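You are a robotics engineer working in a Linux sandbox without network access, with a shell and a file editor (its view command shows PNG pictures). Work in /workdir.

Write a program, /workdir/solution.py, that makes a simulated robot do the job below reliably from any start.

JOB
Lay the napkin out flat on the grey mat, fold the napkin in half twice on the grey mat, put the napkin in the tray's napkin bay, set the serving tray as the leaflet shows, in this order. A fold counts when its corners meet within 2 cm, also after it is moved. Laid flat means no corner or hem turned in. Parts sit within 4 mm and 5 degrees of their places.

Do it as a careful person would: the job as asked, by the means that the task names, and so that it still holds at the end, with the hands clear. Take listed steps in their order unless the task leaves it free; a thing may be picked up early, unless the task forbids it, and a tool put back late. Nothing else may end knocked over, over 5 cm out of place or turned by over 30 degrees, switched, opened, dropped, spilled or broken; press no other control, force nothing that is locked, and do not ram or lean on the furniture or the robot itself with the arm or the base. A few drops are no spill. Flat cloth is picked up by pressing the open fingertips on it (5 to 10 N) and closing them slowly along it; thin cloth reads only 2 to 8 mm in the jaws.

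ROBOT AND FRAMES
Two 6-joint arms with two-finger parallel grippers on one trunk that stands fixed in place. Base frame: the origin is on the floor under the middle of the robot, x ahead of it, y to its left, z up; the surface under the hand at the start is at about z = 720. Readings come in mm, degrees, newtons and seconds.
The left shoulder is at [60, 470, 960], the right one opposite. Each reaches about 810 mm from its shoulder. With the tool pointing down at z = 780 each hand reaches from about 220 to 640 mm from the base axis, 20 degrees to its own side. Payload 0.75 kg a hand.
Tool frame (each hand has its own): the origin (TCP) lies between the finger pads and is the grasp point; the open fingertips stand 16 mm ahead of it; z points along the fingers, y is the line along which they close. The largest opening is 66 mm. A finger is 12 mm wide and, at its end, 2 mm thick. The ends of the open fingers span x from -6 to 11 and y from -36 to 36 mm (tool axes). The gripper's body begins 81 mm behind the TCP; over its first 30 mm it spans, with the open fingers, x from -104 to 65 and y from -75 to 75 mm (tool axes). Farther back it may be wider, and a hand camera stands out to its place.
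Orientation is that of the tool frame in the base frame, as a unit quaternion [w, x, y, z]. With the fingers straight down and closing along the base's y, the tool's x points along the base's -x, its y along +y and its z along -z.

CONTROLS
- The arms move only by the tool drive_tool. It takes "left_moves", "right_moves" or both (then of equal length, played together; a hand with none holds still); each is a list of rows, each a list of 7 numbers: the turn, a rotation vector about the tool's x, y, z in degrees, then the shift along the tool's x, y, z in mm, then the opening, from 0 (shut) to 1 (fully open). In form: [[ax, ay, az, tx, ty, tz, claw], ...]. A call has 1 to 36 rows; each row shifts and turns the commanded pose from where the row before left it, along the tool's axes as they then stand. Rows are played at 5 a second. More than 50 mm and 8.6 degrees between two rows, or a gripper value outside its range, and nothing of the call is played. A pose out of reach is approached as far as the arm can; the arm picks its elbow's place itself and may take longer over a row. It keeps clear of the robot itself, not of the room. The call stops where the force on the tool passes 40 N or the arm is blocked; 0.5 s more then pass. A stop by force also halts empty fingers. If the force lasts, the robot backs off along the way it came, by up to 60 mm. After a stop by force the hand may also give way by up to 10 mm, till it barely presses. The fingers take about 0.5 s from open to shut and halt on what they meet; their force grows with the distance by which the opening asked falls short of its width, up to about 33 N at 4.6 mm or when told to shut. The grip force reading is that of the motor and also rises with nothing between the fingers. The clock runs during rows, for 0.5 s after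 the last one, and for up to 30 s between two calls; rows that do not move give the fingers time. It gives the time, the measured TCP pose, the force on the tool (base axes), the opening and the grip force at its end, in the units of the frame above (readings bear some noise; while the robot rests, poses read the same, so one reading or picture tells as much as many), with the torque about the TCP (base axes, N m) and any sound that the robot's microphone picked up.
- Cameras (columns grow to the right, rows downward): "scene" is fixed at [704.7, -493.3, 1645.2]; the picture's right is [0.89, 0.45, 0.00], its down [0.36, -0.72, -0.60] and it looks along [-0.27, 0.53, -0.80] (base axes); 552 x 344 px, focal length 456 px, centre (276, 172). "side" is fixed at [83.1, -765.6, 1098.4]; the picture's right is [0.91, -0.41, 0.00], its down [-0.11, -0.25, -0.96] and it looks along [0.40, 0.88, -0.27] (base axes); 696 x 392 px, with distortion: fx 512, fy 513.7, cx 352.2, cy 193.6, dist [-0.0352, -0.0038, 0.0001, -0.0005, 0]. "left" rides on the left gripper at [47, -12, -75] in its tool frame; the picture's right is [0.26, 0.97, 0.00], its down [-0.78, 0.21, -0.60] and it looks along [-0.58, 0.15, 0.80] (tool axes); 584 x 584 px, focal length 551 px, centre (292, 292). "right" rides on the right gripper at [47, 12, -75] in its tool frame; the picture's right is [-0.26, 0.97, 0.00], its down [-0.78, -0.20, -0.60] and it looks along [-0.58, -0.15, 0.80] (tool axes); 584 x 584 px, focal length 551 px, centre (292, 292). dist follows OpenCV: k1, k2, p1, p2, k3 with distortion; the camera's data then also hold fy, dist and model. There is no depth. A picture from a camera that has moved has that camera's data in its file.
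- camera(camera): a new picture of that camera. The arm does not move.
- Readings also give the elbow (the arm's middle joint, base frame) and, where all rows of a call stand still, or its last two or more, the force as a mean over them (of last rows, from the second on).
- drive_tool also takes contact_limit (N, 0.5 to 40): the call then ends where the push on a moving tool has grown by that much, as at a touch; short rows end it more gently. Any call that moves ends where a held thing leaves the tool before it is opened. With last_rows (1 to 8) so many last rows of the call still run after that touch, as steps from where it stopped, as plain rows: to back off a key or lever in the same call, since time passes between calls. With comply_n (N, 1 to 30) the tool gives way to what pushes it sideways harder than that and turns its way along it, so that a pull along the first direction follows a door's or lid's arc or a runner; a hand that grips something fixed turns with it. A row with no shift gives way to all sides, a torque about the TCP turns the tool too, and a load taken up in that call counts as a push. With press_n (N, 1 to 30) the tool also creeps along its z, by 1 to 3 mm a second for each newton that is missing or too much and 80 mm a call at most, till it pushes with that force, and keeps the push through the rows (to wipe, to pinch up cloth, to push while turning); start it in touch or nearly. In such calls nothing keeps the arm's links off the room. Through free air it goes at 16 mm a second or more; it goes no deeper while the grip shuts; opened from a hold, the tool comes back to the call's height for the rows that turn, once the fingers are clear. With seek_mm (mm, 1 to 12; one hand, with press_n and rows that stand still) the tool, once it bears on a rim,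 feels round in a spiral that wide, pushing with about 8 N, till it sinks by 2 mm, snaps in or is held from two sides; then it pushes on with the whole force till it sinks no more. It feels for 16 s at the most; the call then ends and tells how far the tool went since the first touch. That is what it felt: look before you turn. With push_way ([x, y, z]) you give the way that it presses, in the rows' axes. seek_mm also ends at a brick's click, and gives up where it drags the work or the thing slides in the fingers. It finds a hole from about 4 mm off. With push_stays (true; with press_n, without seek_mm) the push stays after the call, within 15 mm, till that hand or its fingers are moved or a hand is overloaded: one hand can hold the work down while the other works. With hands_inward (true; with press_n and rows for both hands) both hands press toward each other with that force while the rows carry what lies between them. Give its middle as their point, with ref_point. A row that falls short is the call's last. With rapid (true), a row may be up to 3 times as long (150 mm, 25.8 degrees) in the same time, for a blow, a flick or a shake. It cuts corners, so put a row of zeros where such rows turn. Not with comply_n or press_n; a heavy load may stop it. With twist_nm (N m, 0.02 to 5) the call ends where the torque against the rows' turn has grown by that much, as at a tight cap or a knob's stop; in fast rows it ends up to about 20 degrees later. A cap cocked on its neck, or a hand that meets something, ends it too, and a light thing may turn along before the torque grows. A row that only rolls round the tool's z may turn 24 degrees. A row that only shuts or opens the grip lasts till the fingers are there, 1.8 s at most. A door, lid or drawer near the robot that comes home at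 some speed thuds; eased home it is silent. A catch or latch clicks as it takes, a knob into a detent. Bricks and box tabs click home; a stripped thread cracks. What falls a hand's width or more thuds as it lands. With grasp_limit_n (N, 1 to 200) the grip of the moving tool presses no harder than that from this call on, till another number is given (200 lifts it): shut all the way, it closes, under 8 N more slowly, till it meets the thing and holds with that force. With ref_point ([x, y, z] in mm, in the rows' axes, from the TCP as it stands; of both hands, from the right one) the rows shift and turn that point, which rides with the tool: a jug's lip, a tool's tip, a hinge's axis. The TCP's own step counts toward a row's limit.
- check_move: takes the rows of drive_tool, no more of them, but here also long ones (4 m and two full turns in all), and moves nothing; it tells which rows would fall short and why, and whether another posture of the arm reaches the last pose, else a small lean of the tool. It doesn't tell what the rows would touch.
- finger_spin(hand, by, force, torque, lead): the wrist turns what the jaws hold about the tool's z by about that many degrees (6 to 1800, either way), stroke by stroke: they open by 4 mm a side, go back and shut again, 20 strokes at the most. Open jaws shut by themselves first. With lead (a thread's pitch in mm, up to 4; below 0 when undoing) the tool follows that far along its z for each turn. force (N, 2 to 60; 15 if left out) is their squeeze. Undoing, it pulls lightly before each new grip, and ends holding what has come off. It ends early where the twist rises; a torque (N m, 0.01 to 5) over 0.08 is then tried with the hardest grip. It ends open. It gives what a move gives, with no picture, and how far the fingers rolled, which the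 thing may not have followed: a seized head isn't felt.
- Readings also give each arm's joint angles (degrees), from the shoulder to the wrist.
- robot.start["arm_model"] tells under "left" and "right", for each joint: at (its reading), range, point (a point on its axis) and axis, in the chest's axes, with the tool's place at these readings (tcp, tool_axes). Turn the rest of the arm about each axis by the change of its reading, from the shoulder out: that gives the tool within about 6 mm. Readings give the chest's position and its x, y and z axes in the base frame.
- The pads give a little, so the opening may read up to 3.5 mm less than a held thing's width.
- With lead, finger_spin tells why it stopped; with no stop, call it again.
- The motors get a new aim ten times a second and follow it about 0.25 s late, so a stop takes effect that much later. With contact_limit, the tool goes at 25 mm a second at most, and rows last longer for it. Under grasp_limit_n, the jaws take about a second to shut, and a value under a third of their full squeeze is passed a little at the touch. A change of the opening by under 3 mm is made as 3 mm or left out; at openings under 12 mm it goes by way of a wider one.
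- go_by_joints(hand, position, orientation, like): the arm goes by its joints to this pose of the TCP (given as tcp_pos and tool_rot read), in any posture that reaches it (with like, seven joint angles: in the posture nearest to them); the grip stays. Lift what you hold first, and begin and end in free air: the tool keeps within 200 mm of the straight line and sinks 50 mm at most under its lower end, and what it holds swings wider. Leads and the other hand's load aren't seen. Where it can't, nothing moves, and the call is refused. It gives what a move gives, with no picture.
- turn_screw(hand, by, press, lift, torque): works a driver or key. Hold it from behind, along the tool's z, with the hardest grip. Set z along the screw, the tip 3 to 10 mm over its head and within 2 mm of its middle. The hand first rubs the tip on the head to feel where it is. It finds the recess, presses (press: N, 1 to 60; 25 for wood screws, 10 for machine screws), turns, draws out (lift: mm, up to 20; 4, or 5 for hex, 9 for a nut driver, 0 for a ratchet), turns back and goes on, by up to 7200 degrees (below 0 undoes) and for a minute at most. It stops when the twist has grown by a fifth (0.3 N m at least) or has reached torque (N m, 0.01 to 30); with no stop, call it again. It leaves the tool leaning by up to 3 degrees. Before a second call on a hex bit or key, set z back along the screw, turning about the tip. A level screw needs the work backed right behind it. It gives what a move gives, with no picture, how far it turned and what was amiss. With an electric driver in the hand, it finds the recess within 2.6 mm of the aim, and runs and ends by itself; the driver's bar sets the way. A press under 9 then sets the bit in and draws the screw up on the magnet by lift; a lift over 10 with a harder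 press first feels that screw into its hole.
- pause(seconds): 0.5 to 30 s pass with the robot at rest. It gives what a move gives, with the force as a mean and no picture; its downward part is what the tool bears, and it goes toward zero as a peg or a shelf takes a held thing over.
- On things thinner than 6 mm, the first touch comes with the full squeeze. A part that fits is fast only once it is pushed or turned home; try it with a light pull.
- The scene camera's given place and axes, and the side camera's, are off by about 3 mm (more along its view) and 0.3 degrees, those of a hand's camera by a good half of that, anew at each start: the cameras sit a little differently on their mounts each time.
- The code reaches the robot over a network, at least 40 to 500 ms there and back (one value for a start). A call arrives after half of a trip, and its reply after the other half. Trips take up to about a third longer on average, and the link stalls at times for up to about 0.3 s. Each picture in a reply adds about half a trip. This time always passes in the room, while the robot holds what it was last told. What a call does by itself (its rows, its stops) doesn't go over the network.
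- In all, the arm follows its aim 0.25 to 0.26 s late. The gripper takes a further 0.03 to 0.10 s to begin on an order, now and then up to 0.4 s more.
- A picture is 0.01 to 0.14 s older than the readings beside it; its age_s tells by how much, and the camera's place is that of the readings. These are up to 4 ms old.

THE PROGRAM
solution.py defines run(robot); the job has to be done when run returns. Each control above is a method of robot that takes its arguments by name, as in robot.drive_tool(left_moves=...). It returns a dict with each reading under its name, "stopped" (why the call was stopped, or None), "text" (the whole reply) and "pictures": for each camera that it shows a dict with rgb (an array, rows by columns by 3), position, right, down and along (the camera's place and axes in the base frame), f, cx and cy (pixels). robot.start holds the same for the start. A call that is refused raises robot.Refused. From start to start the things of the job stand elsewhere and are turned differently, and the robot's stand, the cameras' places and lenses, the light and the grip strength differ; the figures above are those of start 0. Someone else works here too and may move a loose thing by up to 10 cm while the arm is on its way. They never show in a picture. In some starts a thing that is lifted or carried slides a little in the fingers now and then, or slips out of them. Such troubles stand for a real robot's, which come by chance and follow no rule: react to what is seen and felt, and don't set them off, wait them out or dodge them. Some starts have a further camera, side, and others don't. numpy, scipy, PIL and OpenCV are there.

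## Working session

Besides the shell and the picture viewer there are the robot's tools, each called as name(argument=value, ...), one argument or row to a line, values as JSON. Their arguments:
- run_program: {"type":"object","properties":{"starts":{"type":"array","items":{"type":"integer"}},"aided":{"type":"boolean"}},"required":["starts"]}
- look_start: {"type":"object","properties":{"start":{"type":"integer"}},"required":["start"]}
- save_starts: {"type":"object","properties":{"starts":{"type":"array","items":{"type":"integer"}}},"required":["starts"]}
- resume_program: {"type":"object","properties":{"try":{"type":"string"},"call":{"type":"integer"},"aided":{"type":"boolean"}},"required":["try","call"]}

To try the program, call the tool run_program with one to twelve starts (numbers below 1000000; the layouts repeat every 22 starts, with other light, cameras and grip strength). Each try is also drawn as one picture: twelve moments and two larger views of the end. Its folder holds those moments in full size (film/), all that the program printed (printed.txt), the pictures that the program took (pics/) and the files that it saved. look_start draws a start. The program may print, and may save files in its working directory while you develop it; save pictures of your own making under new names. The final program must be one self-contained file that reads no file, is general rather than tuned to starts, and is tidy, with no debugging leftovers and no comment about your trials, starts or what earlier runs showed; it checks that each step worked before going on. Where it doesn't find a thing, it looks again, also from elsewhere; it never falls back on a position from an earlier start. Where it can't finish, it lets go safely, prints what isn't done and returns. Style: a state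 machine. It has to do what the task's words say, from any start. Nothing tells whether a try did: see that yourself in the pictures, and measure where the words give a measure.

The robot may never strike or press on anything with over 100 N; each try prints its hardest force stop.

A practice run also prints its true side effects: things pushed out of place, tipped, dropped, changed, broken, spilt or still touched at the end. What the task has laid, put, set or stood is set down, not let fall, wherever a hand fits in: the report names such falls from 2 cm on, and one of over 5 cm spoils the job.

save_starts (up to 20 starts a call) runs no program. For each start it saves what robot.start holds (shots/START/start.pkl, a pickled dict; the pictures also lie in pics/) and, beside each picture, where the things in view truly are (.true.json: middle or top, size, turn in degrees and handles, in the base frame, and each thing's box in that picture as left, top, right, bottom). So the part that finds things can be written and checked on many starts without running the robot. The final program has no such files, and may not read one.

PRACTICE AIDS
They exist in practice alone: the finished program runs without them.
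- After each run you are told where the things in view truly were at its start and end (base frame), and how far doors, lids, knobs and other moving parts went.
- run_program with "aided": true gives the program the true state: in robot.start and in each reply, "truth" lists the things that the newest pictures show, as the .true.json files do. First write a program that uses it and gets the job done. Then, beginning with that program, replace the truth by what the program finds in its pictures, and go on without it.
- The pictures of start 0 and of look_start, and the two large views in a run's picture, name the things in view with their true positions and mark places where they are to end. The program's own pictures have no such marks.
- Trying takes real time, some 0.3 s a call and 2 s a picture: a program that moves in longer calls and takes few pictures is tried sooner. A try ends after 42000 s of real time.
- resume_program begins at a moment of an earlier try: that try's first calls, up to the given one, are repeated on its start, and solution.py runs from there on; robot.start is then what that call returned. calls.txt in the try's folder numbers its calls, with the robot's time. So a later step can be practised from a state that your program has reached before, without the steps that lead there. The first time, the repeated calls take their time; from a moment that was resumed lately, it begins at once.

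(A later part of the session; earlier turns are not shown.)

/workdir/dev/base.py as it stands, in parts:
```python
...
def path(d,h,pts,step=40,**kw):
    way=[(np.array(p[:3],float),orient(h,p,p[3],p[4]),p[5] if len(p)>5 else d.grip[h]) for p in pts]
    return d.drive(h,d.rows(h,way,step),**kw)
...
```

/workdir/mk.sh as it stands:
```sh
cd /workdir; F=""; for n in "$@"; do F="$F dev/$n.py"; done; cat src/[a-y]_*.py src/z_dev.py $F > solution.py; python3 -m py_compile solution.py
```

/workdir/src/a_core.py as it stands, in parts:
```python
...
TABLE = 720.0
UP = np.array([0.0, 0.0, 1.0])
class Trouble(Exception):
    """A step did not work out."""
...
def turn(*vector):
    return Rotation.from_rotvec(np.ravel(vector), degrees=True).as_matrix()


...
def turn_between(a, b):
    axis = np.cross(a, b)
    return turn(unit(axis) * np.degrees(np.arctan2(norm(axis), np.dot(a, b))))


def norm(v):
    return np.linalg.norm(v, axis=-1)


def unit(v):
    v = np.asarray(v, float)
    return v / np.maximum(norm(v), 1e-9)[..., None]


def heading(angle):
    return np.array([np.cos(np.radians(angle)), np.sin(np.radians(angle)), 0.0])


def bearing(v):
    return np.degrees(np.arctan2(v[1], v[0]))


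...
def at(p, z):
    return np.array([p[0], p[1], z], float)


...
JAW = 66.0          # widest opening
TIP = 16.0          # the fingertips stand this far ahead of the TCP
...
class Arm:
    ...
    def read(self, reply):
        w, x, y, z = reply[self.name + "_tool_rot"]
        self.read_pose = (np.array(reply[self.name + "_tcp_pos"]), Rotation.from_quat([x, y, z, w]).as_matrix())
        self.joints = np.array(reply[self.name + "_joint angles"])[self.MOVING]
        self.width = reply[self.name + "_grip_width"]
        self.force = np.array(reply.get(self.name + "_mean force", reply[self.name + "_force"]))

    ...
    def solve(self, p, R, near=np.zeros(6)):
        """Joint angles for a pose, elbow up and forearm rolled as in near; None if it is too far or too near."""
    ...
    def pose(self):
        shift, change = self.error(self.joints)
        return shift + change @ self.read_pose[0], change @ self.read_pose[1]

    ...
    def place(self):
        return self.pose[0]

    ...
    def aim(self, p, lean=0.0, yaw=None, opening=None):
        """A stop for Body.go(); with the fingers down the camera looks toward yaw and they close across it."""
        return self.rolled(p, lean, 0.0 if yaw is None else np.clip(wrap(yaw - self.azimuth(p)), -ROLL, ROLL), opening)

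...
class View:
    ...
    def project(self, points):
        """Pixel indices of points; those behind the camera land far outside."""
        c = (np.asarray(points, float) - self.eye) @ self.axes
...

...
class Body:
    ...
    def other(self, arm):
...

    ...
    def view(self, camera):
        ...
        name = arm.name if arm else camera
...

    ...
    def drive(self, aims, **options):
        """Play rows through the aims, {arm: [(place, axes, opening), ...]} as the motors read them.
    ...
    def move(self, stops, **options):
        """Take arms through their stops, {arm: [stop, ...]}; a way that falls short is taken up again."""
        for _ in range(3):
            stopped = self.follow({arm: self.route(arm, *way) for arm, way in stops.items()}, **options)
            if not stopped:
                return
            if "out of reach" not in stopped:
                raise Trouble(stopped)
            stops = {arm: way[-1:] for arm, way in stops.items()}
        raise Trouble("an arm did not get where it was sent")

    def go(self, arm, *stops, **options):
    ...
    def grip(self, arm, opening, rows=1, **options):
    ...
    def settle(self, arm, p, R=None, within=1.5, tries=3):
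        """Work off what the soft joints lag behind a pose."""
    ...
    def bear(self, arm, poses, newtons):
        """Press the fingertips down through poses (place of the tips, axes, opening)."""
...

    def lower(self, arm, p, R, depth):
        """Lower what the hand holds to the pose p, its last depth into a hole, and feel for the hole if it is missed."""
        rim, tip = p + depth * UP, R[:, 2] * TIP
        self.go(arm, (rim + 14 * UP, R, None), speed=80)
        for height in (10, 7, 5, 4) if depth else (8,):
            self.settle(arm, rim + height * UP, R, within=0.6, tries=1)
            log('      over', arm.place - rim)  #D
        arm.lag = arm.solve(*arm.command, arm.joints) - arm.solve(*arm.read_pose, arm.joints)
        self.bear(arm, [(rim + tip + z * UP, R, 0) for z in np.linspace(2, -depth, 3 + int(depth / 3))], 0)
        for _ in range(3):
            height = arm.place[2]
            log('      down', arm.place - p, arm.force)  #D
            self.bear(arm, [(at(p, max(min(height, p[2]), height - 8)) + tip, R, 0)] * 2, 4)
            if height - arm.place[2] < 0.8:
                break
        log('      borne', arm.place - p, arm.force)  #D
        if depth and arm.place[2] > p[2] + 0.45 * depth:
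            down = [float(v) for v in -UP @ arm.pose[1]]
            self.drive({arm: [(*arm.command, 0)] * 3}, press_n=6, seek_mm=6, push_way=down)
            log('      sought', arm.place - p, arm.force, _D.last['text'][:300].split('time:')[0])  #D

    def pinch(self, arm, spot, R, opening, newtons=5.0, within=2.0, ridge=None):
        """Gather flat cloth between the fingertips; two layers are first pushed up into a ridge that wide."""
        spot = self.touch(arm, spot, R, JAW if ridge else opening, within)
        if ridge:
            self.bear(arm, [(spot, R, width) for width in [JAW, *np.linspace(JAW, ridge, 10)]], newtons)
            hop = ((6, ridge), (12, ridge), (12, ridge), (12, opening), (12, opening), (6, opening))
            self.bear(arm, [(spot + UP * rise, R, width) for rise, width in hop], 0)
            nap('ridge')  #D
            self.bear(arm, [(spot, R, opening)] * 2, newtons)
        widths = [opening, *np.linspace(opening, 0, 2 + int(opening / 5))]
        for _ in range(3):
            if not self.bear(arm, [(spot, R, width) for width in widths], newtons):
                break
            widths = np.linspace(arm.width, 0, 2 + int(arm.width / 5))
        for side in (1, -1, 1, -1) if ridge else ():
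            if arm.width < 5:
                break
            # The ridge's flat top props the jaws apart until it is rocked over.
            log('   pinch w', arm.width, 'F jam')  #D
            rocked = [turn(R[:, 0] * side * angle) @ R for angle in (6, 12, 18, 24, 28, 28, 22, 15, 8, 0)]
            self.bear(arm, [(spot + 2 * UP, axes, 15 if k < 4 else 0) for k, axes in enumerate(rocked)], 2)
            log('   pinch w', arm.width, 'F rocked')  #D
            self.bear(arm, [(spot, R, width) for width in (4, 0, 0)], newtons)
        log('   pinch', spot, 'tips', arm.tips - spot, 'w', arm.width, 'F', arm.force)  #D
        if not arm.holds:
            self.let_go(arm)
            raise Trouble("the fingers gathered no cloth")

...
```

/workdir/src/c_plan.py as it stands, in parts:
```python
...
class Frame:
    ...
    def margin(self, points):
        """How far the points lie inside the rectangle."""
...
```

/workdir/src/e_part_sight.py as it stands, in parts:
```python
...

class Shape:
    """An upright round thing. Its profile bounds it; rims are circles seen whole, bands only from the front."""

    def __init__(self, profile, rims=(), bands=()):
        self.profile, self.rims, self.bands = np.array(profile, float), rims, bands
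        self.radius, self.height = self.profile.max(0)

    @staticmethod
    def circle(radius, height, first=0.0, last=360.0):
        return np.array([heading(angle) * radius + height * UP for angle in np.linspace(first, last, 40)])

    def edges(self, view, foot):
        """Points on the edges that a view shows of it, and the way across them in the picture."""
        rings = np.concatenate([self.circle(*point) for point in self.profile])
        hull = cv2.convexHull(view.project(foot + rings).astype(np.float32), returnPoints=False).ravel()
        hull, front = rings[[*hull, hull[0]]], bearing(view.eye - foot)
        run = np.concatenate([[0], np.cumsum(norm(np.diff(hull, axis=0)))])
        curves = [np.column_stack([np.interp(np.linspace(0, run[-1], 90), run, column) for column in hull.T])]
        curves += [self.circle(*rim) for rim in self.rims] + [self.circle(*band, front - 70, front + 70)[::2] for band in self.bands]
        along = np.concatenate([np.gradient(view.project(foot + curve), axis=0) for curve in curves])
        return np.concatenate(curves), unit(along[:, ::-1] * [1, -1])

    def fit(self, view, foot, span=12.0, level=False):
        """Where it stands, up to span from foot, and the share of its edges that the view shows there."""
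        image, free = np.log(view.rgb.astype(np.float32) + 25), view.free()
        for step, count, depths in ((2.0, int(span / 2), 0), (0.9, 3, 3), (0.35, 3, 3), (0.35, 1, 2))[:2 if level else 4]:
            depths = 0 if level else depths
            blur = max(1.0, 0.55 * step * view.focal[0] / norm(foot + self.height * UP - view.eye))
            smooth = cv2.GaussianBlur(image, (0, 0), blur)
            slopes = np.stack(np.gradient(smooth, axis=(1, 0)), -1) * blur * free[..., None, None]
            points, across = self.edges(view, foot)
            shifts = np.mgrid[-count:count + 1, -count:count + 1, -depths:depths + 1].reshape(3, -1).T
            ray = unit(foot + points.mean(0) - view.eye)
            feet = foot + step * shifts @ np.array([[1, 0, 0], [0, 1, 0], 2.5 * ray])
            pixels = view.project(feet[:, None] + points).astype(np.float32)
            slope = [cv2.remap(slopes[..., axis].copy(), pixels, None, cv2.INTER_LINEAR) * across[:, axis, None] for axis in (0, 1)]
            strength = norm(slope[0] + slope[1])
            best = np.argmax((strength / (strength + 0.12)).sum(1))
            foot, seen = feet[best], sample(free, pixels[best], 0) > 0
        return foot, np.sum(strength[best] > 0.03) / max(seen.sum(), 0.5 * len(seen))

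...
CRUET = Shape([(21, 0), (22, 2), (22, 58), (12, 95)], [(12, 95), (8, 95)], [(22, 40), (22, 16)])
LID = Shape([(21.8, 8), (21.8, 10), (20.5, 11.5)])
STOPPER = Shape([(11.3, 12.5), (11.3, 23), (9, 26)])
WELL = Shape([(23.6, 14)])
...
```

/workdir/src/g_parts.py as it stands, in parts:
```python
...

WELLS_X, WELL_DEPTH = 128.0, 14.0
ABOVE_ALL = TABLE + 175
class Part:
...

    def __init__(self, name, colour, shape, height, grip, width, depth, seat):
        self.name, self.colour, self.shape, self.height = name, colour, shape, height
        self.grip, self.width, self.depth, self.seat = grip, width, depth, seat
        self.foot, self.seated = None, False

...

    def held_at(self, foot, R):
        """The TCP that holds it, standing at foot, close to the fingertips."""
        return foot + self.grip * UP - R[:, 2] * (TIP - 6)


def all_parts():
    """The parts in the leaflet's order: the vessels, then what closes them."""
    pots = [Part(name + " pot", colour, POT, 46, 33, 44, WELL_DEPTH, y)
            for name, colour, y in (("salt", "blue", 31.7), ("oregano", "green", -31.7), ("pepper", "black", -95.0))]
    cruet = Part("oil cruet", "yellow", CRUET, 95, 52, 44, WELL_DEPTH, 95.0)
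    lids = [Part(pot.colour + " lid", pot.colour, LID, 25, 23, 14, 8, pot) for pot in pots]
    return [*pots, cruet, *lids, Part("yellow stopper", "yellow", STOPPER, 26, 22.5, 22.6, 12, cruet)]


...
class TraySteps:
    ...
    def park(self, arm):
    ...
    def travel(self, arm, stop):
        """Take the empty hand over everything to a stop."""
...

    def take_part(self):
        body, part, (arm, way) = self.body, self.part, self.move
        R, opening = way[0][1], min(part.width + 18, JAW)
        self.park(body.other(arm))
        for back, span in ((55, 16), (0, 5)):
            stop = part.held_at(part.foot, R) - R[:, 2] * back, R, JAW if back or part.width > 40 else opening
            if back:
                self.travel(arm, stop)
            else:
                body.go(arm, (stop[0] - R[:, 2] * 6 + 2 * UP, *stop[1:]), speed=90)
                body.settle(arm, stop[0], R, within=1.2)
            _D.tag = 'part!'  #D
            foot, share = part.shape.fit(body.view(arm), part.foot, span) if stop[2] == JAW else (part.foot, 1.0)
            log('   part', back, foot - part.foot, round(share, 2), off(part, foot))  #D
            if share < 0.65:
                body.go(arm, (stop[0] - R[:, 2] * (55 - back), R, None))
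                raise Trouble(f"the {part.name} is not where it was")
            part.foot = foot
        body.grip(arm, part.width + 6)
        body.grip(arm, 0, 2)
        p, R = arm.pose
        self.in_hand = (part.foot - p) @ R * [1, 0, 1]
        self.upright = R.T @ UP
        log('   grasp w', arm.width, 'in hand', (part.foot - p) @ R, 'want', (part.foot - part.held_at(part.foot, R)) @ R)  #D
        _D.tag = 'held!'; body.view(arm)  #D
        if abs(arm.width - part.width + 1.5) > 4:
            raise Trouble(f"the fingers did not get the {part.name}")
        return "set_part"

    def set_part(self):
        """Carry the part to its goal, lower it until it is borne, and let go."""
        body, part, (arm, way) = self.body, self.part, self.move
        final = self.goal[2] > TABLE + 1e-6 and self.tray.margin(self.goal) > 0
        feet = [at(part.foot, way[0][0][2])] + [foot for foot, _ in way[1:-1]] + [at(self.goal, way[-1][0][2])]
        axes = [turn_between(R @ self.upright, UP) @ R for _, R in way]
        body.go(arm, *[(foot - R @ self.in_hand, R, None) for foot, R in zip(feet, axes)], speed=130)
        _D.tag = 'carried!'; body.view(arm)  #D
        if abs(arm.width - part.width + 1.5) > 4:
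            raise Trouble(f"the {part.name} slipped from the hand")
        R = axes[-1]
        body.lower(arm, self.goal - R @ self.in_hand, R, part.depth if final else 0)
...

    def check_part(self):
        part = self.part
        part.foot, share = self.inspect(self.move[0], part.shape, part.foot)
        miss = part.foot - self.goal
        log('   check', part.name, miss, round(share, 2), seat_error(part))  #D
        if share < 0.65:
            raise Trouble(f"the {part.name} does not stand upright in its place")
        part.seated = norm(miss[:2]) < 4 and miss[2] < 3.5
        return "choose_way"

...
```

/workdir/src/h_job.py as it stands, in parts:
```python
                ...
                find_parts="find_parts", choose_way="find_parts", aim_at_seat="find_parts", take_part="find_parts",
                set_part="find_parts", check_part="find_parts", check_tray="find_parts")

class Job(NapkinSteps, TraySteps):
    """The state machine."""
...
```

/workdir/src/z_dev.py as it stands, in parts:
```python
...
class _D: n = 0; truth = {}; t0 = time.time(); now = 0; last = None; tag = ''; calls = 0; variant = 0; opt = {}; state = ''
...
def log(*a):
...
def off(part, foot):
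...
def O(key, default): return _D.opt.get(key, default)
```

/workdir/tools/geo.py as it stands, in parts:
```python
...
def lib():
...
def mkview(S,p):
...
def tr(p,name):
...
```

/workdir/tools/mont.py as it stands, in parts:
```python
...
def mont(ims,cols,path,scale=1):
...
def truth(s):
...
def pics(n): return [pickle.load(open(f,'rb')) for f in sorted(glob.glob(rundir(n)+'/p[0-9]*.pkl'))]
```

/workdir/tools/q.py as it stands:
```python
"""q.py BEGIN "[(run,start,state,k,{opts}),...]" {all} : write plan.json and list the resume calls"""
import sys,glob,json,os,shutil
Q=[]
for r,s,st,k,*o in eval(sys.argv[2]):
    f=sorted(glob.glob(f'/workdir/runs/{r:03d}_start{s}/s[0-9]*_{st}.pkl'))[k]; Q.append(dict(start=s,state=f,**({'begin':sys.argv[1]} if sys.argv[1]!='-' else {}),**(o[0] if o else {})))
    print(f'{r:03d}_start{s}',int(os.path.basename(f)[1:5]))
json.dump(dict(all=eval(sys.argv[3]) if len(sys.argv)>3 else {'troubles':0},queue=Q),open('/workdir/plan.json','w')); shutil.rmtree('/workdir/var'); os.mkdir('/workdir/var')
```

```bash
cd /workdir && cat runs/165_start6/log.txt | grep -v -E "found|==" | sed 's/  */ /g' | cut -c1-200 | head -130
```

```text
[165] options {'troubles': 1, 'start': 6, 'state': '/workdir/runs/110_start6/s0165_hand_over_hem.pkl', 'begin': 'find_parts'}
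[175] tray [0. 0. 0.] 0.5
[185] move salt pot right lean 25 rolls (0, 0) cost 8 rise 46 to [525.4 13.9 726. ]
[187] inspect right 41 [525.4 13.9 726. ] -> [-3.6 2.9 0. ] 1.0
[189] part 55 [19.5 -2.5 -7.2] 0.16 [-26.5 -13.5 -7.2]
[190] !! take_part the salt pot is not where it was
[200] tray [0. 0. 0.] 0.0
[210] move salt pot right lean 25 rolls (0, 0) cost 10 rise 36 to [525.4 13.9 726. ]
[212] inspect right 41 [525.4 13.9 726. ] -> [-4. 3.1 0. ] 1.0
[214] part 55 [-0. 0.6 1.6] 0.95 [10.5 0. 1.6]
[217] part 0 [ 0.5 0.1 -0.8] 0.85 [11. 0.2 0.8]
[219] grasp w 43.1 in hand [16.2 -1.3 40.8] want [14.1 -0.1 39.8]
[224] over [-0.6 -2.1 6.9]
[225] over [ 0.7 -0.6 6.7]
[226] over [1.4 1.2 6.4]
[227] over [1.2 1.3 5.2]
[228] down [-1.5 -0.2 0.9] [-4.2 -5.9 3.2]
[229] borne [-0.6 0.3 0.8] [1.1 0.6 7.4]
[229] set [-0.4 0.3 0.8]
[233] inspect right 41 [521. 17.3 726.8] -> [-1.3 -0.4 1.4] 0.9
[233] check salt pot [-1.7 -0.2 2.2] 0.9 ('TRUE', array([ -4.4, 3.1, -14. ]), 'tilt', 0, [385.0, -20.0])
[233] move oregano pot right lean 15 rolls (0, 0) cost 2 rise 46 to [526.5 -49.5 726. ]
[235] inspect right 33 [526.5 -49.5 726. ] -> [-4.4 1.6 0. ] 1.0
[237] part 55 [1.3 0.7 1.1] 0.97 [11.2 1.7 1.1]
[240] part 0 [ 0.2 0.3 -0.6] 0.92 [11.4 2. 0.5]
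[242] grasp w 42.6 in hand [ 9.4 0.1 42.1] want [ 8.4 0. 41.9]
[247] over [-0.2 -0.2 7.7]
[248] over [0.6 0.7 6.3]
[249] over [0.2 0.2 5.8]
[250] over [-1.1 0.7 4.3]
[251] down [ 2. 3.8 14.6] [-5.1 -5.3 13.2]
[252] borne [ 2.2 4. 14.6] [-1.8 -1.2 11.7]
[253] STOP drive_tool stopped in row 3 (right hand): it sank and bears again, or is held from two sides; the commanded pose is now t
[253] sought [-2.2 -2.6 8.6] [-1.4 -0.9 8.1] 
[253] set [-2.1 -2.4 8.6]
[257] inspect right 33 [520. -50.2 734.6] -> [ 3.3 0.4 -6.7] 0.94
[257] check oregano pot [ 1.1 -2. 1.9] 0.94 ('TRUE', array([ -1.5, -0.5, -14. ]), 'tilt', 0, [385.0, -20.0])
[257] move pepper pot right lean 15 rolls (-20, 0) cost 6 rise 46 to [ 527.6 -112.8 726. ]
[259] inspect right 33 [ 527.6 -112.8 726. ] -> [-3.1 1.1 0. ] 1.0
[261] part 55 [1.6 0.4 0.7] 0.95 [12.1 2.5 0.7]
[264] part 0 [-0.4 0. 0. ] 0.88 [11.8 2.5 0.7]
[266] grasp w 43.3 in hand [10.3 0.3 41.2] want [ 8.6 0.1 41.9]
[271] over [-0.1 1. 8.4]
[272] over [1. 1.7 8.8]
[273] over [ 1.3 -0.1 7.2]
[274] over [ 0.3 -1. 3.5]
[275] down [ 0.7 -0.4 1.3] [-0.4 -1.5 6.3]
[276] borne [ 0.8 -0.4 1.4] [-6.9 -5.8 7.5]
[276] set [ 0.9 -0.4 1.4]
[280] inspect right 33 [ 525.4 -112. 727.4] -> [0.5 0.6 0. ] 0.97
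[280] check pepper pot [1.4 0.2 1.4] 0.97 ('TRUE', array([ -0.6, 0.8, -14. ]), 'tilt', 0, [385.0, -20.0])
[280] move oil cruet right lean 40 rolls (0, 0) cost 10 rise 86 to [524.3 77.2 726. ]
[282] inspect right 45 [524.3 77.2 726. ] -> [-3.8 4.2 -1. ] 1.0
[284] part 55 [0.9 0.1 1.1] 0.85 [12.4 -0. 1.6]
[288] part 0 [-0.3 -0.1 -0.3] 0.63 [12.1 -0.1 1.4]
[289] !! take_part the oil cruet is not where it was
```

```bash
cd /workdir && python3 - <<'E'
s=open('/workdir/src/g_parts.py').read()
s=s.replace('WELLS_X, WELL_DEPTH = 128.0, 14.0','WELLS_X, WELL_DEPTH = 125.0, 14.0').replace('31.7','32.2').replace('-95.0','-96.6').replace('95.0)','96.6)')
s=s.replace("            if share < 0.65:\n                body.go","            if share < (0.65 if back else 0.45):\n                body.go")
open('/workdir/src/g_parts.py','w').write(s)
s=open('/workdir/src/a_core.py').read()
a=s.index("        for _ in range(3):\n            height = arm.place[2]"); b=s.index("    def pinch(self")
s=s[:a]+'''        for seeks_left in (2, 1, 0):
            for _ in range(3):
                height = arm.place[2]
                log('      down', arm.place - p, arm.force)  #D
                self.bear(arm, [(at(p, max(min(height, p[2]), height - 8)) + tip, R, 0)] * 2, 4)
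                if height - arm.place[2] < 0.8:
                    break
            log('      borne', arm.place - p, arm.force)  #D
            if not seeks_left or not depth or arm.place[2] < p[2] + 0.45 * depth:
                break
            self.drive({arm: [(*arm.command, 0)] * 3}, press_n=6, seek_mm=6, push_way=[float(v) for v in -UP @ arm.pose[1]])
            log('      sought', arm.place - p, arm.force)  #D
            p, arm.lag = at(arm.place, p[2]), np.zeros(6)

'''+s[b:]
open('/workdir/src/a_core.py','w').write(s)
E
sh mk.sh main; ls runs/165_start6/s0*choose_way* | tail -2; python3 tools/q.py - "[(165,6,'choose_way',4,{})]" "{'troubles':1}"
```

```text
runs/165_start6/s0257_choose_way.pkl
runs/165_start6/s0280_choose_way.pkl
165_start6 280
```

resume_program(
  try="165_start6",
  call=280,
  aided=true,
)

```text
start 6: the program ran to its end; ended at 589 s after 56 calls; force stops 0; side effects: none; picture: runs/166_start6/film.png
truly, at the start (base frame, mm): napkin middle [356.0, -28.0, 747.0], its own corners [[263.0, 68.0, 727.0], [301.0, -100.0, 727.0], [350.0, -38.0, 797.0], [444.0, 70.0, 727.0]], 21% lying open; grey mat top [518.0, 370.0, 720.0], turned -90.0 degrees; tray's napkin bay top [345.0, -21.0, 726.0], turned -89.0 degrees; serving tray middle [385.0, -20.0, 730.0], turned -89.0 degrees; oil cruet middle [603.0, -199.0, 767.0], turned 83.0 degrees; yellow stopper middle [549.0, -279.0, 733.0], turned 86.0 degrees; salt pot middle [442.0, -247.0, 743.0], turned -38.0 degrees; blue lid middle [480.0, -364.0, 732.0], turned -91.0 degrees; oregano pot middle [357.0, -249.0, 743.0], turned -5.0 degrees; green lid middle [341.0, -349.0, 732.0], turned -11.0 degrees; pepper pot middle [275.0, -221.0, 743.0], turned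 3.0 degrees; black lid middle [250.0, -316.0, 732.0], turned 95.0 degrees; caper jar middle [443.0, -525.0, 753.0], turned -90.0 degrees; olive oil tin middle [312.0, -525.0, 740.0], turned 0.0 degrees; sea salt box middle [533.0, -520.0, 740.0], turned -86.0 degrees; shipping label middle [593.0, -645.0, 795.0], turned -90.0 degrees
truly, at the end (base frame, mm): napkin middle [497.0, 344.0, 721.0], its own corners [[720.0, 482.0, 721.0], [626.0, 123.0, 721.0], [271.0, 208.0, 721.0], [365.0, 562.0, 721.0]], 98% lying open; grey mat top [518.0, 370.0, 720.0], turned -90.0 degrees; tray's napkin bay top [334.0, -32.0, 726.0], turned -89.0 degrees; serving tray middle [374.0, -31.0, 730.0], turned -89.0 degrees; oil cruet middle [466.0, 40.0, 761.0], turned 137.0 degrees; yellow stopper middle [549.0, -279.0, 733.0], turned 86.0 degrees; salt pot middle [498.0, 4.0, 749.0], turned -9.0 degrees; blue lid middle [480.0, -364.0, 732.0], turned -91.0 degrees; oregano pot middle [501.0, -63.0, 749.0], turned -3.0 degrees; green lid middle [341.0, -349.0, 732.0], turned -11.0 degrees; pepper pot middle [502.0, -125.0, 749.0], turned 11.0 degrees; black lid middle [250.0, -316.0, 732.0], turned 95.0 degrees
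truly, parts that move: brown carton left wall turns from 90 (shut) to 0 (open) degrees: 2 at the start, 2 to 2 on the way, 2 at the end
check_part: the oil cruet does not stand upright in its place
find_parts: the oil cruet is not seen standing on the table
```

```bash
cd /workdir && cat runs/166_start6/log.txt | grep -v -E "found|==| over " | sed 's/  */ /g' | cut -c1-200 | head -130; python3 - <<'E'
import sys;sys.path.insert(0,'/workdir/tools')
from geo import *
P=[p for p in pics('165:6') if p['tag']=='carried!'][:1]+[p for p in pics('166:6') if p['tag']=='carried!']
P=P[:3]+P[-2:]
mont([p['rgb'][::-1,::-1] for p in P],5,'/workdir/view/m.png',0.55)
E
```

```text
[280] options {'troubles': 1, 'start': 6, 'state': '/workdir/runs/165_start6/s0280_choose_way.pkl'}
[280] move oil cruet right lean 40 rolls (0, 0) cost 10 rise 86 to [521.3 78.8 726. ]
[282] inspect right 45 [521.3 78.8 726. ] -> [-0.5 2.7 -1. ] 1.0
[284] part 55 [0.9 0.1 1.1] 0.87 [12.4 -0. 1.6]
[288] part 0 [-2.4 -0.5 1.3] 0.55 [10. -0.5 2.9]
[290] grasp w 43.1 in hand [34.8 -0. 46.3] want [33.4 -0. 49.9]
[299] down [ 2.2 3.5 17.1] [-6.2 -9.1 9.2]
[300] borne [ 2.2 3.3 17. ] [ 8.8 11.8 6.1]
[301] sought [ 4.9 7.9 16.6] [-1.6 -1.8 7.8]
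[301] down [ 0. 0. 16.6] [-1.6 -1.8 7.8]
[302] borne [ 0.2 0.3 16.6] [ 3.4 4.1 12.5]
[303] SHORT right hand row 3 (row 3: joint 2 at its end (1 is at the shoulder); short by 0.0 mm and 0.0 degrees)
[303] sought [-3.3 -3.1 16.2] [-1.3 -3.8 8.5]
[303] down [ 0. 0. 16.2] [-1.3 -3.8 8.5]
[304] borne [ 0.3 0.7 16.2] [ -7.6 -11.5 17.7]
[304] set [ 2.1 5.9 16.2]
[308] inspect right 57 [522.9 87.4 741.2] -> [-2.2 -6.1 -3. ] 0.44
[308] check oil cruet [-0.1 -0.2 13.2] 0.44 ('TRUE', array([-31.3, -27.8, -26.5]), 'tilt', 90, [374.0, -31.0])
[308] !! check_part the oil cruet does not stand upright in its place
[318] tray [-12. -12. 0.] -0.5
[336] !! find_parts the oil cruet is not seen standing on the table
```

View /workdir/view/m.png

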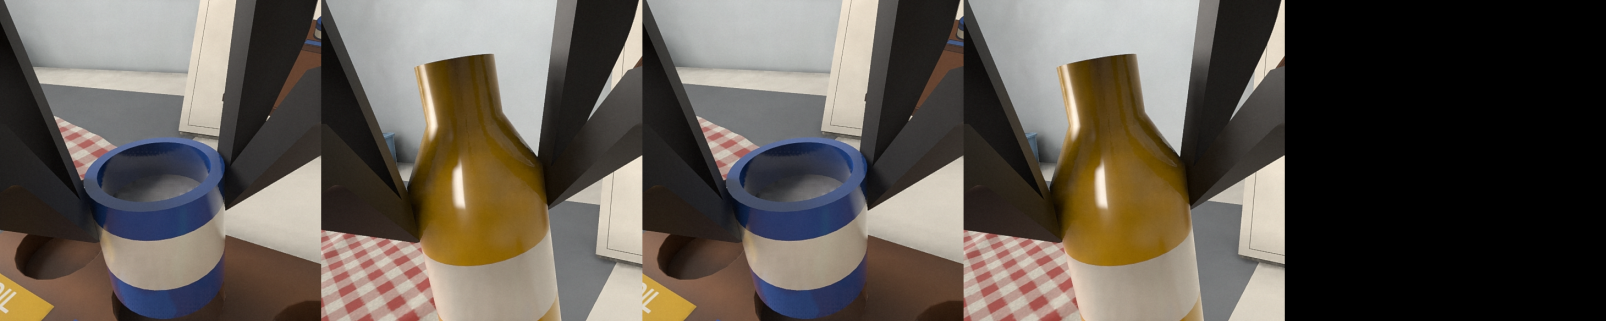

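```bash
cd /workdir && python3 - <<'E'
s=open('/workdir/src/a_core.py').read()
a=s.index("    def lower(self"); b=s.index("    def pinch(self")
s=s[:a]+'''    def lower(self, arm, poses):
        """Lower what the hand holds along poses (place, axes) until it is borne; returns how far above the last one."""
        (first, R), (last, axes) = poses[0], poses[-1]
        self.go(arm, (first + 14 * UP, R, None), speed=80)
        for height in (10, 7, 4):
            self.settle(arm, first + height * UP, R, within=0.6, tries=1)
        log('      over', arm.place - first)  #D
        arm.lag = arm.solve(*arm.command, arm.joints) - arm.solve(*arm.read_pose, arm.joints)
        self.bear(arm, [(p + R[:, 2] * TIP, R, 0) for p, R in poses], 1)
        for _ in range(3):
            height = arm.place[2]
            log('      down', arm.place - last, arm.force)  #D
            if height > last[2] + 10:
                break
            self.bear(arm, [(at(last, min(height, last[2])) + axes[:, 2] * TIP, axes, 0)] * 2, 4)
            if height - arm.place[2] < 0.8:
                break
        log('      borne', arm.place - last, arm.force)  #D
        return arm.place[2] - last[2]

'''+s[b:]
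open('/workdir/src/a_core.py','w').write(s)

s=open('/workdir/src/g_parts.py').read()
s=s.replace('''    def __init__(self, name, colour, shape, height, grip, width, depth, seat):
        self.name, self.colour, self.shape, self.height = name, colour, shape, height
        self.grip, self.width, self.depth, self.seat = grip, width, depth, seat
''','''    def __init__(self, name, colour, shape, height, grip, plug, seat):
        self.name, self.colour, self.shape, self.height, self.seat = name, colour, shape, height, seat
        self.grip, self.width = grip        # the height at which it is held, and its width there
        self.plug, self.depth = plug        # radius and length of what goes into the seat
''')
s=s.replace('POT, 46, 33, 44, WELL_DEPTH, y)','POT, 46, (33, 44), (22, WELL_DEPTH), y)').replace('95, 52, 44, WELL_DEPTH,','95, (50, 44), (22, WELL_DEPTH),').replace('25, 23, 14, 8, pot','25, (23, 14), (16, 8), pot').replace('26, 22.5, 22.6, 12, cruet','26, (22.5, 22.6), (6, 12), cruet')
a=s.index("    def take_part(self"); b=s.index("    def check_part(self")
s=s[:a]+'''    def take_part(self):
        body, part, (arm, way) = self.body, self.part, self.move
        R, opening = way[0][1], min(part.width + 18, JAW)
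        self.park(body.other(arm))
        self.travel(arm, (part.held_at(part.foot, R) - R[:, 2] * 55, R, JAW))
        _D.tag = 'part!'  #D
        foot, share = part.shape.fit(body.view(arm), part.foot, 16)
        log('   part', foot - part.foot, round(share, 2), off(part, foot))  #D
        if share < 0.65 or abs(foot[2] - part.foot[2]) > 8:
            raise Trouble(f"the {part.name} is not where it was")
        part.foot, p = foot, part.held_at(foot, R)
        body.go(arm, (p - R[:, 2] * 30, R, opening), (p - R[:, 2] * 5 + 2 * UP, R, opening), speed=90)
        body.settle(arm, p, R, within=1.2)
        body.grip(arm, part.width + 6)
        body.grip(arm, 0, 2)
        p, R = arm.pose
        self.in_hand, self.upright = (foot - p) @ R * [1, 0, 1], UP @ R
        log('   grasp w', arm.width, 'in hand', (part.foot - p) @ R, 'want', (part.foot - part.held_at(part.foot, R)) @ R)  #D
        _D.tag = 'held!'; body.view(arm)  #D
        if not part.is_in(arm):
            raise Trouble(f"the fingers did not get the {part.name}")
        return "carry_part"

    def carry_part(self):
        body, part, (arm, way) = self.body, self.part, self.move
        feet = [at(part.foot, way[0][0][2])] + [foot for foot, _ in way[1:-1]] + [at(self.goal, way[-1][0][2])]
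        axes = [turn_between(R @ self.upright, UP) @ R for _, R in way]
        body.go(arm, *[(foot - R @ self.in_hand, R, None) for foot, R in zip(feet, axes)], speed=130)
        if not part.is_in(arm):
            raise Trouble(f"the {part.name} slipped from the hand")
        _D.tag = 'carried!'; v = body.view(arm); e = arm.place + arm.pose[1] @ self.in_hand; f = part.shape.fit(v, e, 6)  #D
        log('   carried fit', f[0] - e, round(f[1], 2), 'true', off(part, e), _D.truth.get(part.name, {}).get('tilt'))  #D
        return "set_part"

    def entering(self, R, tilt, aside):
        """Poses that dip the lowest edge of the tilted part into its seat, slide it to the wall and right it there."""
        part, poses = self.part, []
        low = np.sign(tilt or 1) * unit(np.cross(R[:, 1], UP))
        dip, slide = part.plug * np.sin(np.radians(abs(tilt))), abs(tilt) * part.plug / 55
        keys = np.array([(tilt, -slide, 0), (tilt, -slide, 1.5 * dip), (tilt, 0.9 * slide, 2 * dip),
                         (0, 0.2 * slide, min(2.6 * dip, part.depth)), (0, 0, part.depth)])
        for angle, shift, sunk in np.concatenate([np.linspace(a, b, 5)[1:] for a, b in zip(keys, keys[1:])][-4 if tilt else -1:]):
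            tilted = turn(R[:, 1] * angle)
            edge = self.goal + aside + (part.depth - sunk) * UP + low * (part.plug + shift)
            poses.append((edge - tilted @ (low * part.plug + R @ self.in_hand), tilted @ R))
        return poses

    def set_part(self):
        """Lower the part into its seat, or onto the table, and let go once it is borne there."""
        body, part, (arm, way) = self.body, self.part, self.move
        R = turn_between(way[-1][1] @ self.upright, UP) @ way[-1][1]
        final = self.tray.margin(self.goal) > 0
        if final:
            tilt = -O('tilt', 10) if part.plug > 10 else 0
            for aside in ((0, 0), (0, 0), (2.5, 0), (-2.5, 0), (0, 2.5), (0, -2.5), (2.5, 2.5), (-2.5, -2.5), (2.5, -2.5), (-2.5, 2.5)):
                poses = self.entering(R, tilt, np.array([*aside, 0]))
                if body.lower(arm, poses) < 0.3 * part.depth + 1.5:
                    break
                body.go(arm, (arm.place + 22 * UP, arm.pose[1], None), speed=80)
            else:
                raise Trouble(f"the {part.name} does not go into its place")
        else:
            body.lower(arm, [(self.goal + rise * UP - R @ self.in_hand, R) for rise in (3, 0)])
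        part.foot = arm.place + arm.pose[1] @ self.in_hand
        body.grip(arm, part.width + 9, 2)
        body.go(arm, (arm.place - arm.pose[1][:, 2] * 55, arm.pose[1], None), speed=100)
        return "check_part" if final else "choose_way"

'''+s[b:]
s=s.replace('''    def held_at(self''','''    def is_in(self, arm):
        return arm.opening == 0 and abs(arm.width + 1.5 - self.width) < 4

    def held_at(self''')
open('/workdir/src/g_parts.py','w').write(s)

s=open('/workdir/src/e_part_sight.py').read()
a=s.index("class Shape"); b=s.index("    def fit(self")
s=s[:a]+'''class Shape:
    """An upright round thing of convex pieces, each a list of (radius, height).

    Rims are circles that show whole from above; bands show only at the front.
    """

    def __init__(self, *pieces, rims=(), bands=()):
        self.pieces, self.rims, self.bands = pieces, rims, bands
        self.profile = np.concatenate(pieces).astype(float)
        self.radius, self.height = self.profile.max(0)

    @staticmethod
    def circle(radius, height, first=0.0, last=360.0):
        return np.array([heading(angle) * radius + height * UP for angle in np.linspace(first, last, 40)])

    def edges(self, view, foot):
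        """Points on the edges that a view shows of it, and the way across them in the picture."""
        curves, hulls, front = [], [], bearing(view.eye - foot)
        for piece in self.pieces:
            rings = np.concatenate([self.circle(*point) for point in piece])
            hull = cv2.convexHull(view.project(foot + rings).astype(np.float32), returnPoints=False).ravel()
            hull = rings[[*hull, hull[0]]]
            run = np.concatenate([[0], np.cumsum(norm(np.diff(hull, axis=0)))])
            curves.append(np.column_stack([np.interp(np.linspace(0, run[-1], 90), run, column) for column in hull.T]))
            hulls.append(view.project(foot + hull).astype(np.float32))
        shown = [cv2.pointPolygonTest(hulls[k - 1], pixel, True) < 2 for k, curve in enumerate(curves) for pixel in view.project(foot + curve)]
        curves += [self.circle(*rim) for rim in self.rims if foot[2] + rim[1] < view.eye[2] - 15]
        curves += [self.circle(*band, front - 70, front + 70)[::2] for band in self.bands]
        along = np.concatenate([np.gradient(view.project(foot + curve), axis=0) for curve in curves])
        shown += [True] * (len(along) - len(shown))
        return np.concatenate(curves)[shown], unit(along[shown, ::-1] * [1, -1])

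'''+s[b:]
a=s.index("POT = "); b=s.index("LID = ")
s=s[:a]+'''POT = Shape([(21, 0), (22, 2), (22, 46)], rims=[(22, 46), (17.8, 46)], bands=[(22, 37), (22, 17)])
CRUET = Shape([(21, 0), (22, 2), (22, 58), (12, 76)], [(12, 72), (12, 95)], rims=[(12, 95), (8, 95)], bands=[(22, 40), (22, 16)])
'''+s[b:]
open('/workdir/src/e_part_sight.py','w').write(s)
s=open('/workdir/src/h_job.py').read()
s=s.replace('set_part="find_parts",','carry_part="find_parts", set_part="find_parts",')
open('/workdir/src/h_job.py','w').write(s)
E
cat > tools/ft.py <<'E'
# overlay fits: ft.py run tag [max]
import sys;sys.path.insert(0,'/workdir/tools')
from geo import *
S=lib(); P=[p for p in pics(sys.argv[1]) if p['tag'] in sys.argv[2].split(',')]; off=np.array(eval(sys.argv[3])); ims=[]
for p in P:
    v=mkview(S,p); c=[(S.norm(v.project(np.array(tr(p,q.name)['centre'])+off)-292),q.name,q) for q in S.all_parts() if tr(p,q.name)]
    q=min(c,key=lambda x:x[0]+S.norm(np.array(tr(p,x[1])['centre'])-v.eye))[2]; f0=np.array(tr(p,q.name)['centre'])+off-q.height/2*S.UP
    f,sh=q.shape.fit(v,f0,8); print(p['tag'],q.name,f-f0,round(sh,2)); im=p['rgb'].copy()
    for u in v.project(f+q.shape.edges(v,f)[0]): cv2.circle(im,tuple(int(x) for x in u),2,(255,0,0),-1)
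    ims.append(im[::-1,::-1])
mont(ims[:10],5,'/workdir/view/m.png',0.55)
E
python3 tools/ft.py 166:6 'part!,held!,carried!' "[11,0,1]"; python3 tools/ft.py 165:6 'held!,carried!' "[11,1,1]"; sh mk.sh main;  python3 tools/q.py - "[(165,6,'choose_way',4,{})]" "{'troubles':0}"
```

```text
part! oil cruet [ 0.92 -0.18  0.86] 0.97
part! oil cruet [ 1.24 -0.26  0.35] 0.9
held! oil cruet [ 1.05 -0.83 -0.53] 0.92
carried! oil cruet [1.45 1.1  0.  ] 0.99
held! salt pot [ 0.55 -0.9   0.  ] 0.9
carried! salt pot [1.1 0.  0. ] 0.9
held! oregano pot [ 0.54  1.36 -0.64] 0.94
carried! oregano pot [ 0.6  -1.21  0.65] 0.89
held! pepper pot [ 0.57  1.63 -0.64] 0.87
carried! pepper pot [ 0.02 -0.28  0.64] 0.84
165_start6 280
```

resume_program(
  try="165_start6",
  call=280,
  aided=true,
)

```text
start 6: the program ran to its end; ended at 794 s after 223 calls; force stops 0; side effects: table oil stopper is still touched; picture: runs/167_start6/film.png
truly, at the start (base frame, mm): napkin middle [356.0, -28.0, 747.0], its own corners [[263.0, 68.0, 727.0], [301.0, -100.0, 727.0], [350.0, -38.0, 797.0], [444.0, 70.0, 727.0]], 21% lying open; grey mat top [518.0, 370.0, 720.0], turned -90.0 degrees; tray's napkin bay top [345.0, -21.0, 726.0], turned -89.0 degrees; serving tray middle [385.0, -20.0, 730.0], turned -89.0 degrees; oil cruet middle [603.0, -199.0, 767.0], turned 83.0 degrees; yellow stopper middle [549.0, -279.0, 733.0], turned 86.0 degrees; salt pot middle [442.0, -247.0, 743.0], turned -38.0 degrees; blue lid middle [480.0, -364.0, 732.0], turned -91.0 degrees; oregano pot middle [357.0, -249.0, 743.0], turned -5.0 degrees; green lid middle [341.0, -349.0, 732.0], turned -11.0 degrees; pepper pot middle [275.0, -221.0, 743.0], turned 3.0 degrees; black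 lid middle [250.0, -316.0, 732.0], turned 95.0 degrees; caper jar middle [443.0, -525.0, 753.0], turned -90.0 degrees; olive oil tin middle [312.0, -525.0, 740.0], turned 0.0 degrees; sea salt box middle [533.0, -520.0, 740.0], turned -86.0 degrees; shipping label middle [593.0, -645.0, 795.0], turned -90.0 degrees
truly, at the end (base frame, mm): napkin middle [497.0, 344.0, 721.0], its own corners [[720.0, 482.0, 721.0], [626.0, 123.0, 721.0], [271.0, 208.0, 721.0], [365.0, 562.0, 721.0]], 98% lying open; grey mat top [518.0, 370.0, 720.0], turned -90.0 degrees; tray's napkin bay top [345.0, -21.0, 726.0], turned -88.0 degrees; serving tray middle [385.0, -20.0, 730.0], turned -88.0 degrees; oil cruet middle [509.0, 86.0, 787.0], turned 105.0 degrees; yellow stopper middle [506.0, 79.0, 836.0], turned 113.0 degrees; salt pot middle [508.0, 14.0, 749.0], turned -22.0 degrees; blue lid middle [508.0, 14.0, 777.0], turned -58.0 degrees; oregano pot middle [511.0, -50.0, 749.0], turned -1.0 degrees; green lid middle [511.0, -50.0, 777.0], turned 7.0 degrees; pepper pot middle [514.0, -113.0, 749.0], turned 12.0 degrees; black lid middle [513.0, -113.0, 777.0], turned 115.0 degrees; tray leaflet middle [779.0, -101.0, 853.0], turned -89.0 degrees
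truly, parts that move: brown carton left wall turns from 90 (shut) to 0 (open) degrees: 2 at the start, 2 to 2 on the way, 2 at the end
set_part: the yellow stopper does not go into its place
```

```bash
cd /workdir && cat runs/167_start6/log.txt | grep -v -E "found|==" | sed 's/  */ /g' | cut -c1-170 | head -90
```

```text
[280] options {'troubles': 0, 'start': 6, 'state': '/workdir/runs/165_start6/s0280_choose_way.pkl'}
[280] move oil cruet right lean 40 rolls (0, 0) cost 10 rise 86 to [521.3 78.8 726. ]
[282] inspect right 45 [521.3 78.8 726. ] -> [-0.5 2.7 -1. ] 1.0
[284] part [ 0.4 -0.1 1.1] 0.98 [11.8 -0.2 1.6]
[289] grasp w 43.1 in hand [32.8 1.3 48.1] want [32. 0.3 48.4]
[292] carried fit [ 0.6 0.9 -0.3] 0.99 true [12.6 0.5 1.3] 0
[296] over [1. 0.3 7.3]
[297] down [-0.4 -1.1 1.8] [ -9.3 -12.7 6.4]
[298] borne [-0.1 -0.6 1.9] [-11.2 -13.4 9.6]
[302] inspect right 53 [520.9 80.8 726.9] -> [-0.4 1.1 0. ] 0.94
[302] check oil cruet [-0.2 0.4 1.9] 0.94 ('TRUE', array([ 1.4, -0.9, -14.5]), 'tilt', 0, [385.0, -20.0])
[302] move blue lid right lean 20 rolls (0, 0) cost 13 rise 86 to [519.8 16.9 766.2]
[304] inspect right 41 [519.8 16.9 728.2] -> [-0.5 -2. 0. ] 0.91
[306] part [ 2.2 1. -0.7] 0.97 [12.2 0.5 -0.2]
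[310] grasp w 12.3 in hand [11.1 -0.7 31.5] want [ 8. -0. 31.6]
[313] carried fit [-0.6 -0.3 -0.3] 0.71 true [11.6 0.4 1.8] 1
[317] over [ 0.5 1.1 10.1]
[318] down [1. 3.2 8.8] [-10.8 -10.9 0.8]
[319] down [1.7 2.5 7.3] [ 0.7 -0.2 0.9]
[320] borne [1.6 2.5 6.9] [-0.2 -0.8 2.5]
[325] over [ 2. 1.1 12. ]
[326] down [1.8 1.1 7.7] [-12.1 -12.9 0.7]
[327] down [2.7 0.9 6.7] [-0.3 -1.7 2.6]
[328] borne [2.5 0.8 6.3] [-0.5 -1.3 2. ]
[333] over [ 2.1 -0.3 8.8]
[334] down [ 1.6 -0.1 10.1] [-11.7 -11.8 0.7]
[334] borne [ 1.6 -0.1 10.1] [-11.7 -11.8 0.7]
[339] over [ 0.6 1.9 10. ]
[340] down [-0.5 2.5 11.4] [-8.2 -7.7 1. ]
[340] borne [-0.5 2.5 11.4] [-8.2 -7.7 1. ]
[345] over [0.3 1.3 9.7]
[346] down [-0.6 1.7 6.9] [-11.8 -12.1 0.5]
[347] down [-0.8 1.6 5.4] [-10.9 -12.1 2.6]
[348] borne [-0.7 1.6 5.4] [-10.5 -11.3 3. ]
[353] over [ 1.9 0.6 12. ]
[354] down [2.5 1.2 9.4] [ -8.8 -11.3 1.8]
[355] down [2.2 1.2 5.6] [0.9 0.1 1.8]
[356] borne [2.1 1. 5.3] [-0.2 -0.4 2.4]
[361] over [ 0. 0.1 10.3]
[362] down [-0.1 2.2 6.8] [-10.4 -11.7 0.6]
[363] down [0.9 2.6 5.4] [8.1 8.1 6.4]
[364] borne [0.8 2.6 5.4] [8. 8.3 6.1]
[369] over [ 1. 0.3 11.4]
[370] down [ 0.5 -0.1 5.7] [-11.3 -12.6 0.9]
[371] down [ 0.3 -0.5 2.7] [ -9.6 -11.6 1.3]
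[372] down [ 0. -0.6 1.9] [-10.3 -11.5 1.8]
[373] borne [ 0. -0.6 1.9] [ -9.2 -10.5 1.5]
[377] inspect right 41 [516.7 11.8 768.1] -> [ 4.4 4.4 -4.2] 1.0
[377] check blue lid [ 1.9 1.4 -2.3] 1.0 ('TRUE', array([ 0. , 0. , -7.5]), 'tilt', 0, [385.0, -20.0])
[377] move green lid right lean 15 rolls (0, 0) cost 10 rise 86 to [523.3 -49.8 765.9]
[379] inspect right 33 [523.3 -49.8 727.9] -> [-0.4 0. 0. ] 0.94
[381] part [ 2.3 1. -1.2] 0.96 [12.3 2. -0.7]
[385] grasp w 12.3 in hand [ 7.6 0.8 32.2] want [ 6.1 0. 32.2]
[388] carried fit [-0.6 -0.6 1.3] 0.71 true [11.7 1.1 -0.5] 1
[392] over [-0.1 0.2 10.8]
[393] down [-0.5 4.4 5.7] [-10.4 -10.3 1.7]
[394] borne [-0.1 4.7 5.6] [-8.5 -9.1 5.5]
[399] over [ 0.9 0.4 11.9]
[400] down [1.2 0.7 3.1] [-10.5 -10.2 1. ]
[401] down [ 0.8 -0.1 -1.4] [-10.2 -9.9 1.5]
[402] borne [ 0.7 -0.2 -1.4] [-8.2 -7.5 2.2]
[406] inspect right 33 [523.7 -50. 764.5] -> [0.4 1.1 0.4] 1.0
[406] check green lid [ 1.1 0.9 -1. ] 1.0 ('TRUE', array([ 0. , 0. , -7.5]), 'tilt', 0, [385.0, -20.0])
[406] move black lid right lean 0 rolls (-20, 0) cost 15 rise 86 to [ 526. -111.5 765.4]
[408] inspect right 33 [ 526. -111.5 727.4] -> [-1.2 -0.6 0.8] 0.98
[410] part [ 1.8 1.2 -0.5] 0.98 [10.9 2.1 0. ]
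[414] grasp w 12.3 in hand [-0.2 0.1 32. ] want [-0. -0.1 33. ]
[417] carried fit [-0.9 -0.5 0.8] 0.68 true [12.4 0.4 0.6] 0
[421] over [ 2.5 0.3 10.1]
[422] down [ 0.9 -0.1 5.7] [-12.8 -9.4 1.1]
[423] down [-0.2 -0.9 1.7] [-10.6 -7.9 1.6]
[424] borne [-0. -0.8 1.7] [-10. -7.9 1.1]
[428] inspect right 33 [ 524.9 -113. 767.9] -> [-1.8 -1.2 0.7] 0.97
[428] check black lid [-1.7 -2. 2.4] 0.97 ('TRUE', array([-1. , 0. , -7.5]), 'tilt', 0, [385.0, -20.0])
[428] move yellow stopper right lean 40 rolls (0, 0) cost 26 rise 135 to [520.6 81.9 809.9]
[430] inspect right 53 [520.6 81.9 726.9] -> [0.4 0. 0. ] 0.94
[432] part [2. 0.5 0. ] 1.0 [12.5 -0.5 0. ]
[438] grasp w 21.5 in hand [17.7 1.5 26.2] want [14.7 -0. 27.1]
[441] carried fit [-1.1 -1.1 0.3] 1.0 true [12.8 0.9 0.5] 0
[445] over [0.4 0.6 4.9]
[446] down [2.6 0.2 8.1] [-1.2 -1.7 4.8]
[447] down [2.4 0.4 6. ] [0. 0.7 7.6]
[448] borne [2.2 0.6 5.8] [-0.2 0.1 7.9]
[453] over [1. 1. 8.5]
[454] down [ 4.1 1.4 18.3] [7.5 8.4 0.3]
[454] borne [ 4.1 1.4 18.3] [7.5 8.4 0.3]
[459] over [-0.8 2.4 10.3]
[460] down [ 1.8 5.4 17.2] [ 2. 3.8 12.1]
[460] borne [ 1.8 5.4 17.2] [ 2. 3.8 12.1]
[465] over [-0.2 1.3 9.2]
```

```bash
cd /workdir && python3 - <<'E'
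s=open('/workdir/src/a_core.py').read()
a=s.index("    def lower(self"); b=s.index("    def pinch(self")
s=s[:a]+'''    def lower(self, arm, poses, pushes):
        """Lower what the hand holds along poses (place, axes) and push it home; returns how far it stays above the last."""
        (first, R), (last, axes) = poses[0], poses[-1]
        self.go(arm, (first + 11 * UP, R, None), speed=80)
        for _ in range(7):
            if norm((arm.place - first)[:2]) < 1.1 and arm.place[2] < first[2] + 8:
                break
            self.settle(arm, at(first, min(first[2] + 5, max(arm.place[2] - 1, first[2] + 3))), R, within=0.5, tries=1)
        log('      over', arm.place - first, _)  #D
        arm.lag = arm.solve(*arm.command, arm.joints) - arm.solve(*arm.read_pose, arm.joints)
        self.bear(arm, [(p + R[:, 2] * TIP, R, 0) for p, R in poses], 1)
        for newtons in pushes:
            log('      down', arm.place - last, arm.force)  #D
            if arm.place[2] > last[2] + 10 and arm.force[2] > 7:
                break
            self.bear(arm, [(at(last, max(last[2], arm.place[2] - 3)) + axes[:, 2] * TIP, axes, 0)] * 2, newtons)
        short = arm.place[2] - last[2]
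        log('      borne', arm.place - last, arm.force)  #D
        if arm.force[2] > 9:
            self.bear(arm, [(arm.tips, axes, 0)], 0)
        return short

'''+s[b:]
open('/workdir/src/a_core.py','w').write(s)
s=open('/workdir/src/g_parts.py').read()
s=s.replace("if body.lower(arm, poses) < 0.3 * part.depth + 1.5:","if body.lower(arm, poses, (5, 9, 14, 21, 29) if part.is_cap else (5, 9)) < 0.5 * part.depth + 1:")
s=s.replace("for rise in (3, 0)])","for rise in (3, 0)], (3, 5, 7))").replace("(16, 8), pot","(16, 7.5), pot").replace("(6, 12), cruet","(6, 11.5), cruet")
open('/workdir/src/g_parts.py','w').write(s)
s=open('/workdir/src/e_part_sight.py').read()
s=s.replace("[(21.8, 8), (21.8, 10), (20.5, 11.5)]","[(21.8, 7.2), (21.8, 9), (20.5, 10.3)]").replace("[(11.3, 12.5), (11.3, 23), (9, 26)]","[(11.3, 11.7), (11.3, 22.5), (9, 25.5)]")
open('/workdir/src/e_part_sight.py','w').write(s)
E
cat > dev/x.py <<'E'
def toss(self):
    """dev: put the heap on the mat, then set the tray"""
    b, left = self.body, self.left
    spot = at(self.mat.place(-40, 60), TABLE + 330)
    b.go(left, left.aim(spot, 20), left.aim(at(spot + [0, 60, 0], TABLE + 100), 0)); b.grip(left, JAW, 2)
    b.go(left, left.aim(at(left.place, TABLE + 300), 10))
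    return 'find_parts'
Job.take_hem = toss
E
sh mk.sh main x; echo '{"all":{"troubles":3,"real":2400},"queue":[]}' > plan.json; cat tools/sum.sh
```

```text
# sum.sh RUN starts...
R=$1; shift
for s in "$@"; do echo -n "--- $s: "; grep -h -E "closed|!!|laid|corner |sides|SHORT|STOP|across|grip .* tip|Error" /workdir/runs/${R}_start$s/log.txt | python3 -c "
import sys,re
for l in sys.stdin:
    m=re.search(r'grip \[(.*?)\] tip \[(.*?)\] (\w)',l)
    if m: l='hang %d%s'%(float(m[1].split()[2])-float(m[2].split()[2]),'' if m[3]=='T' else '?')
    for a,b in ((r'\s+',' '),(r'\[ ','['),(r' F \[.*',''),('NAP.*open','open'),(r'closed (.).*lean',r'cl \1 lean'),(' top.*',''),(r'^\[(\d+)\]',r'\1'),(r'corner \[.*\] cut','cut'),('half.*across','across'),(r' side [-0-9.]+',''),(r'(\d\d)\.\d',r'\1'),(r'\. ',' '),(r'\.\]',']')): l=re.sub(a,b,l)
    print(l.strip()[:70],end='|')
"; tail -1 /workdir/runs/${R}_start$s/log.txt | sed 's/.*end//'; done
```

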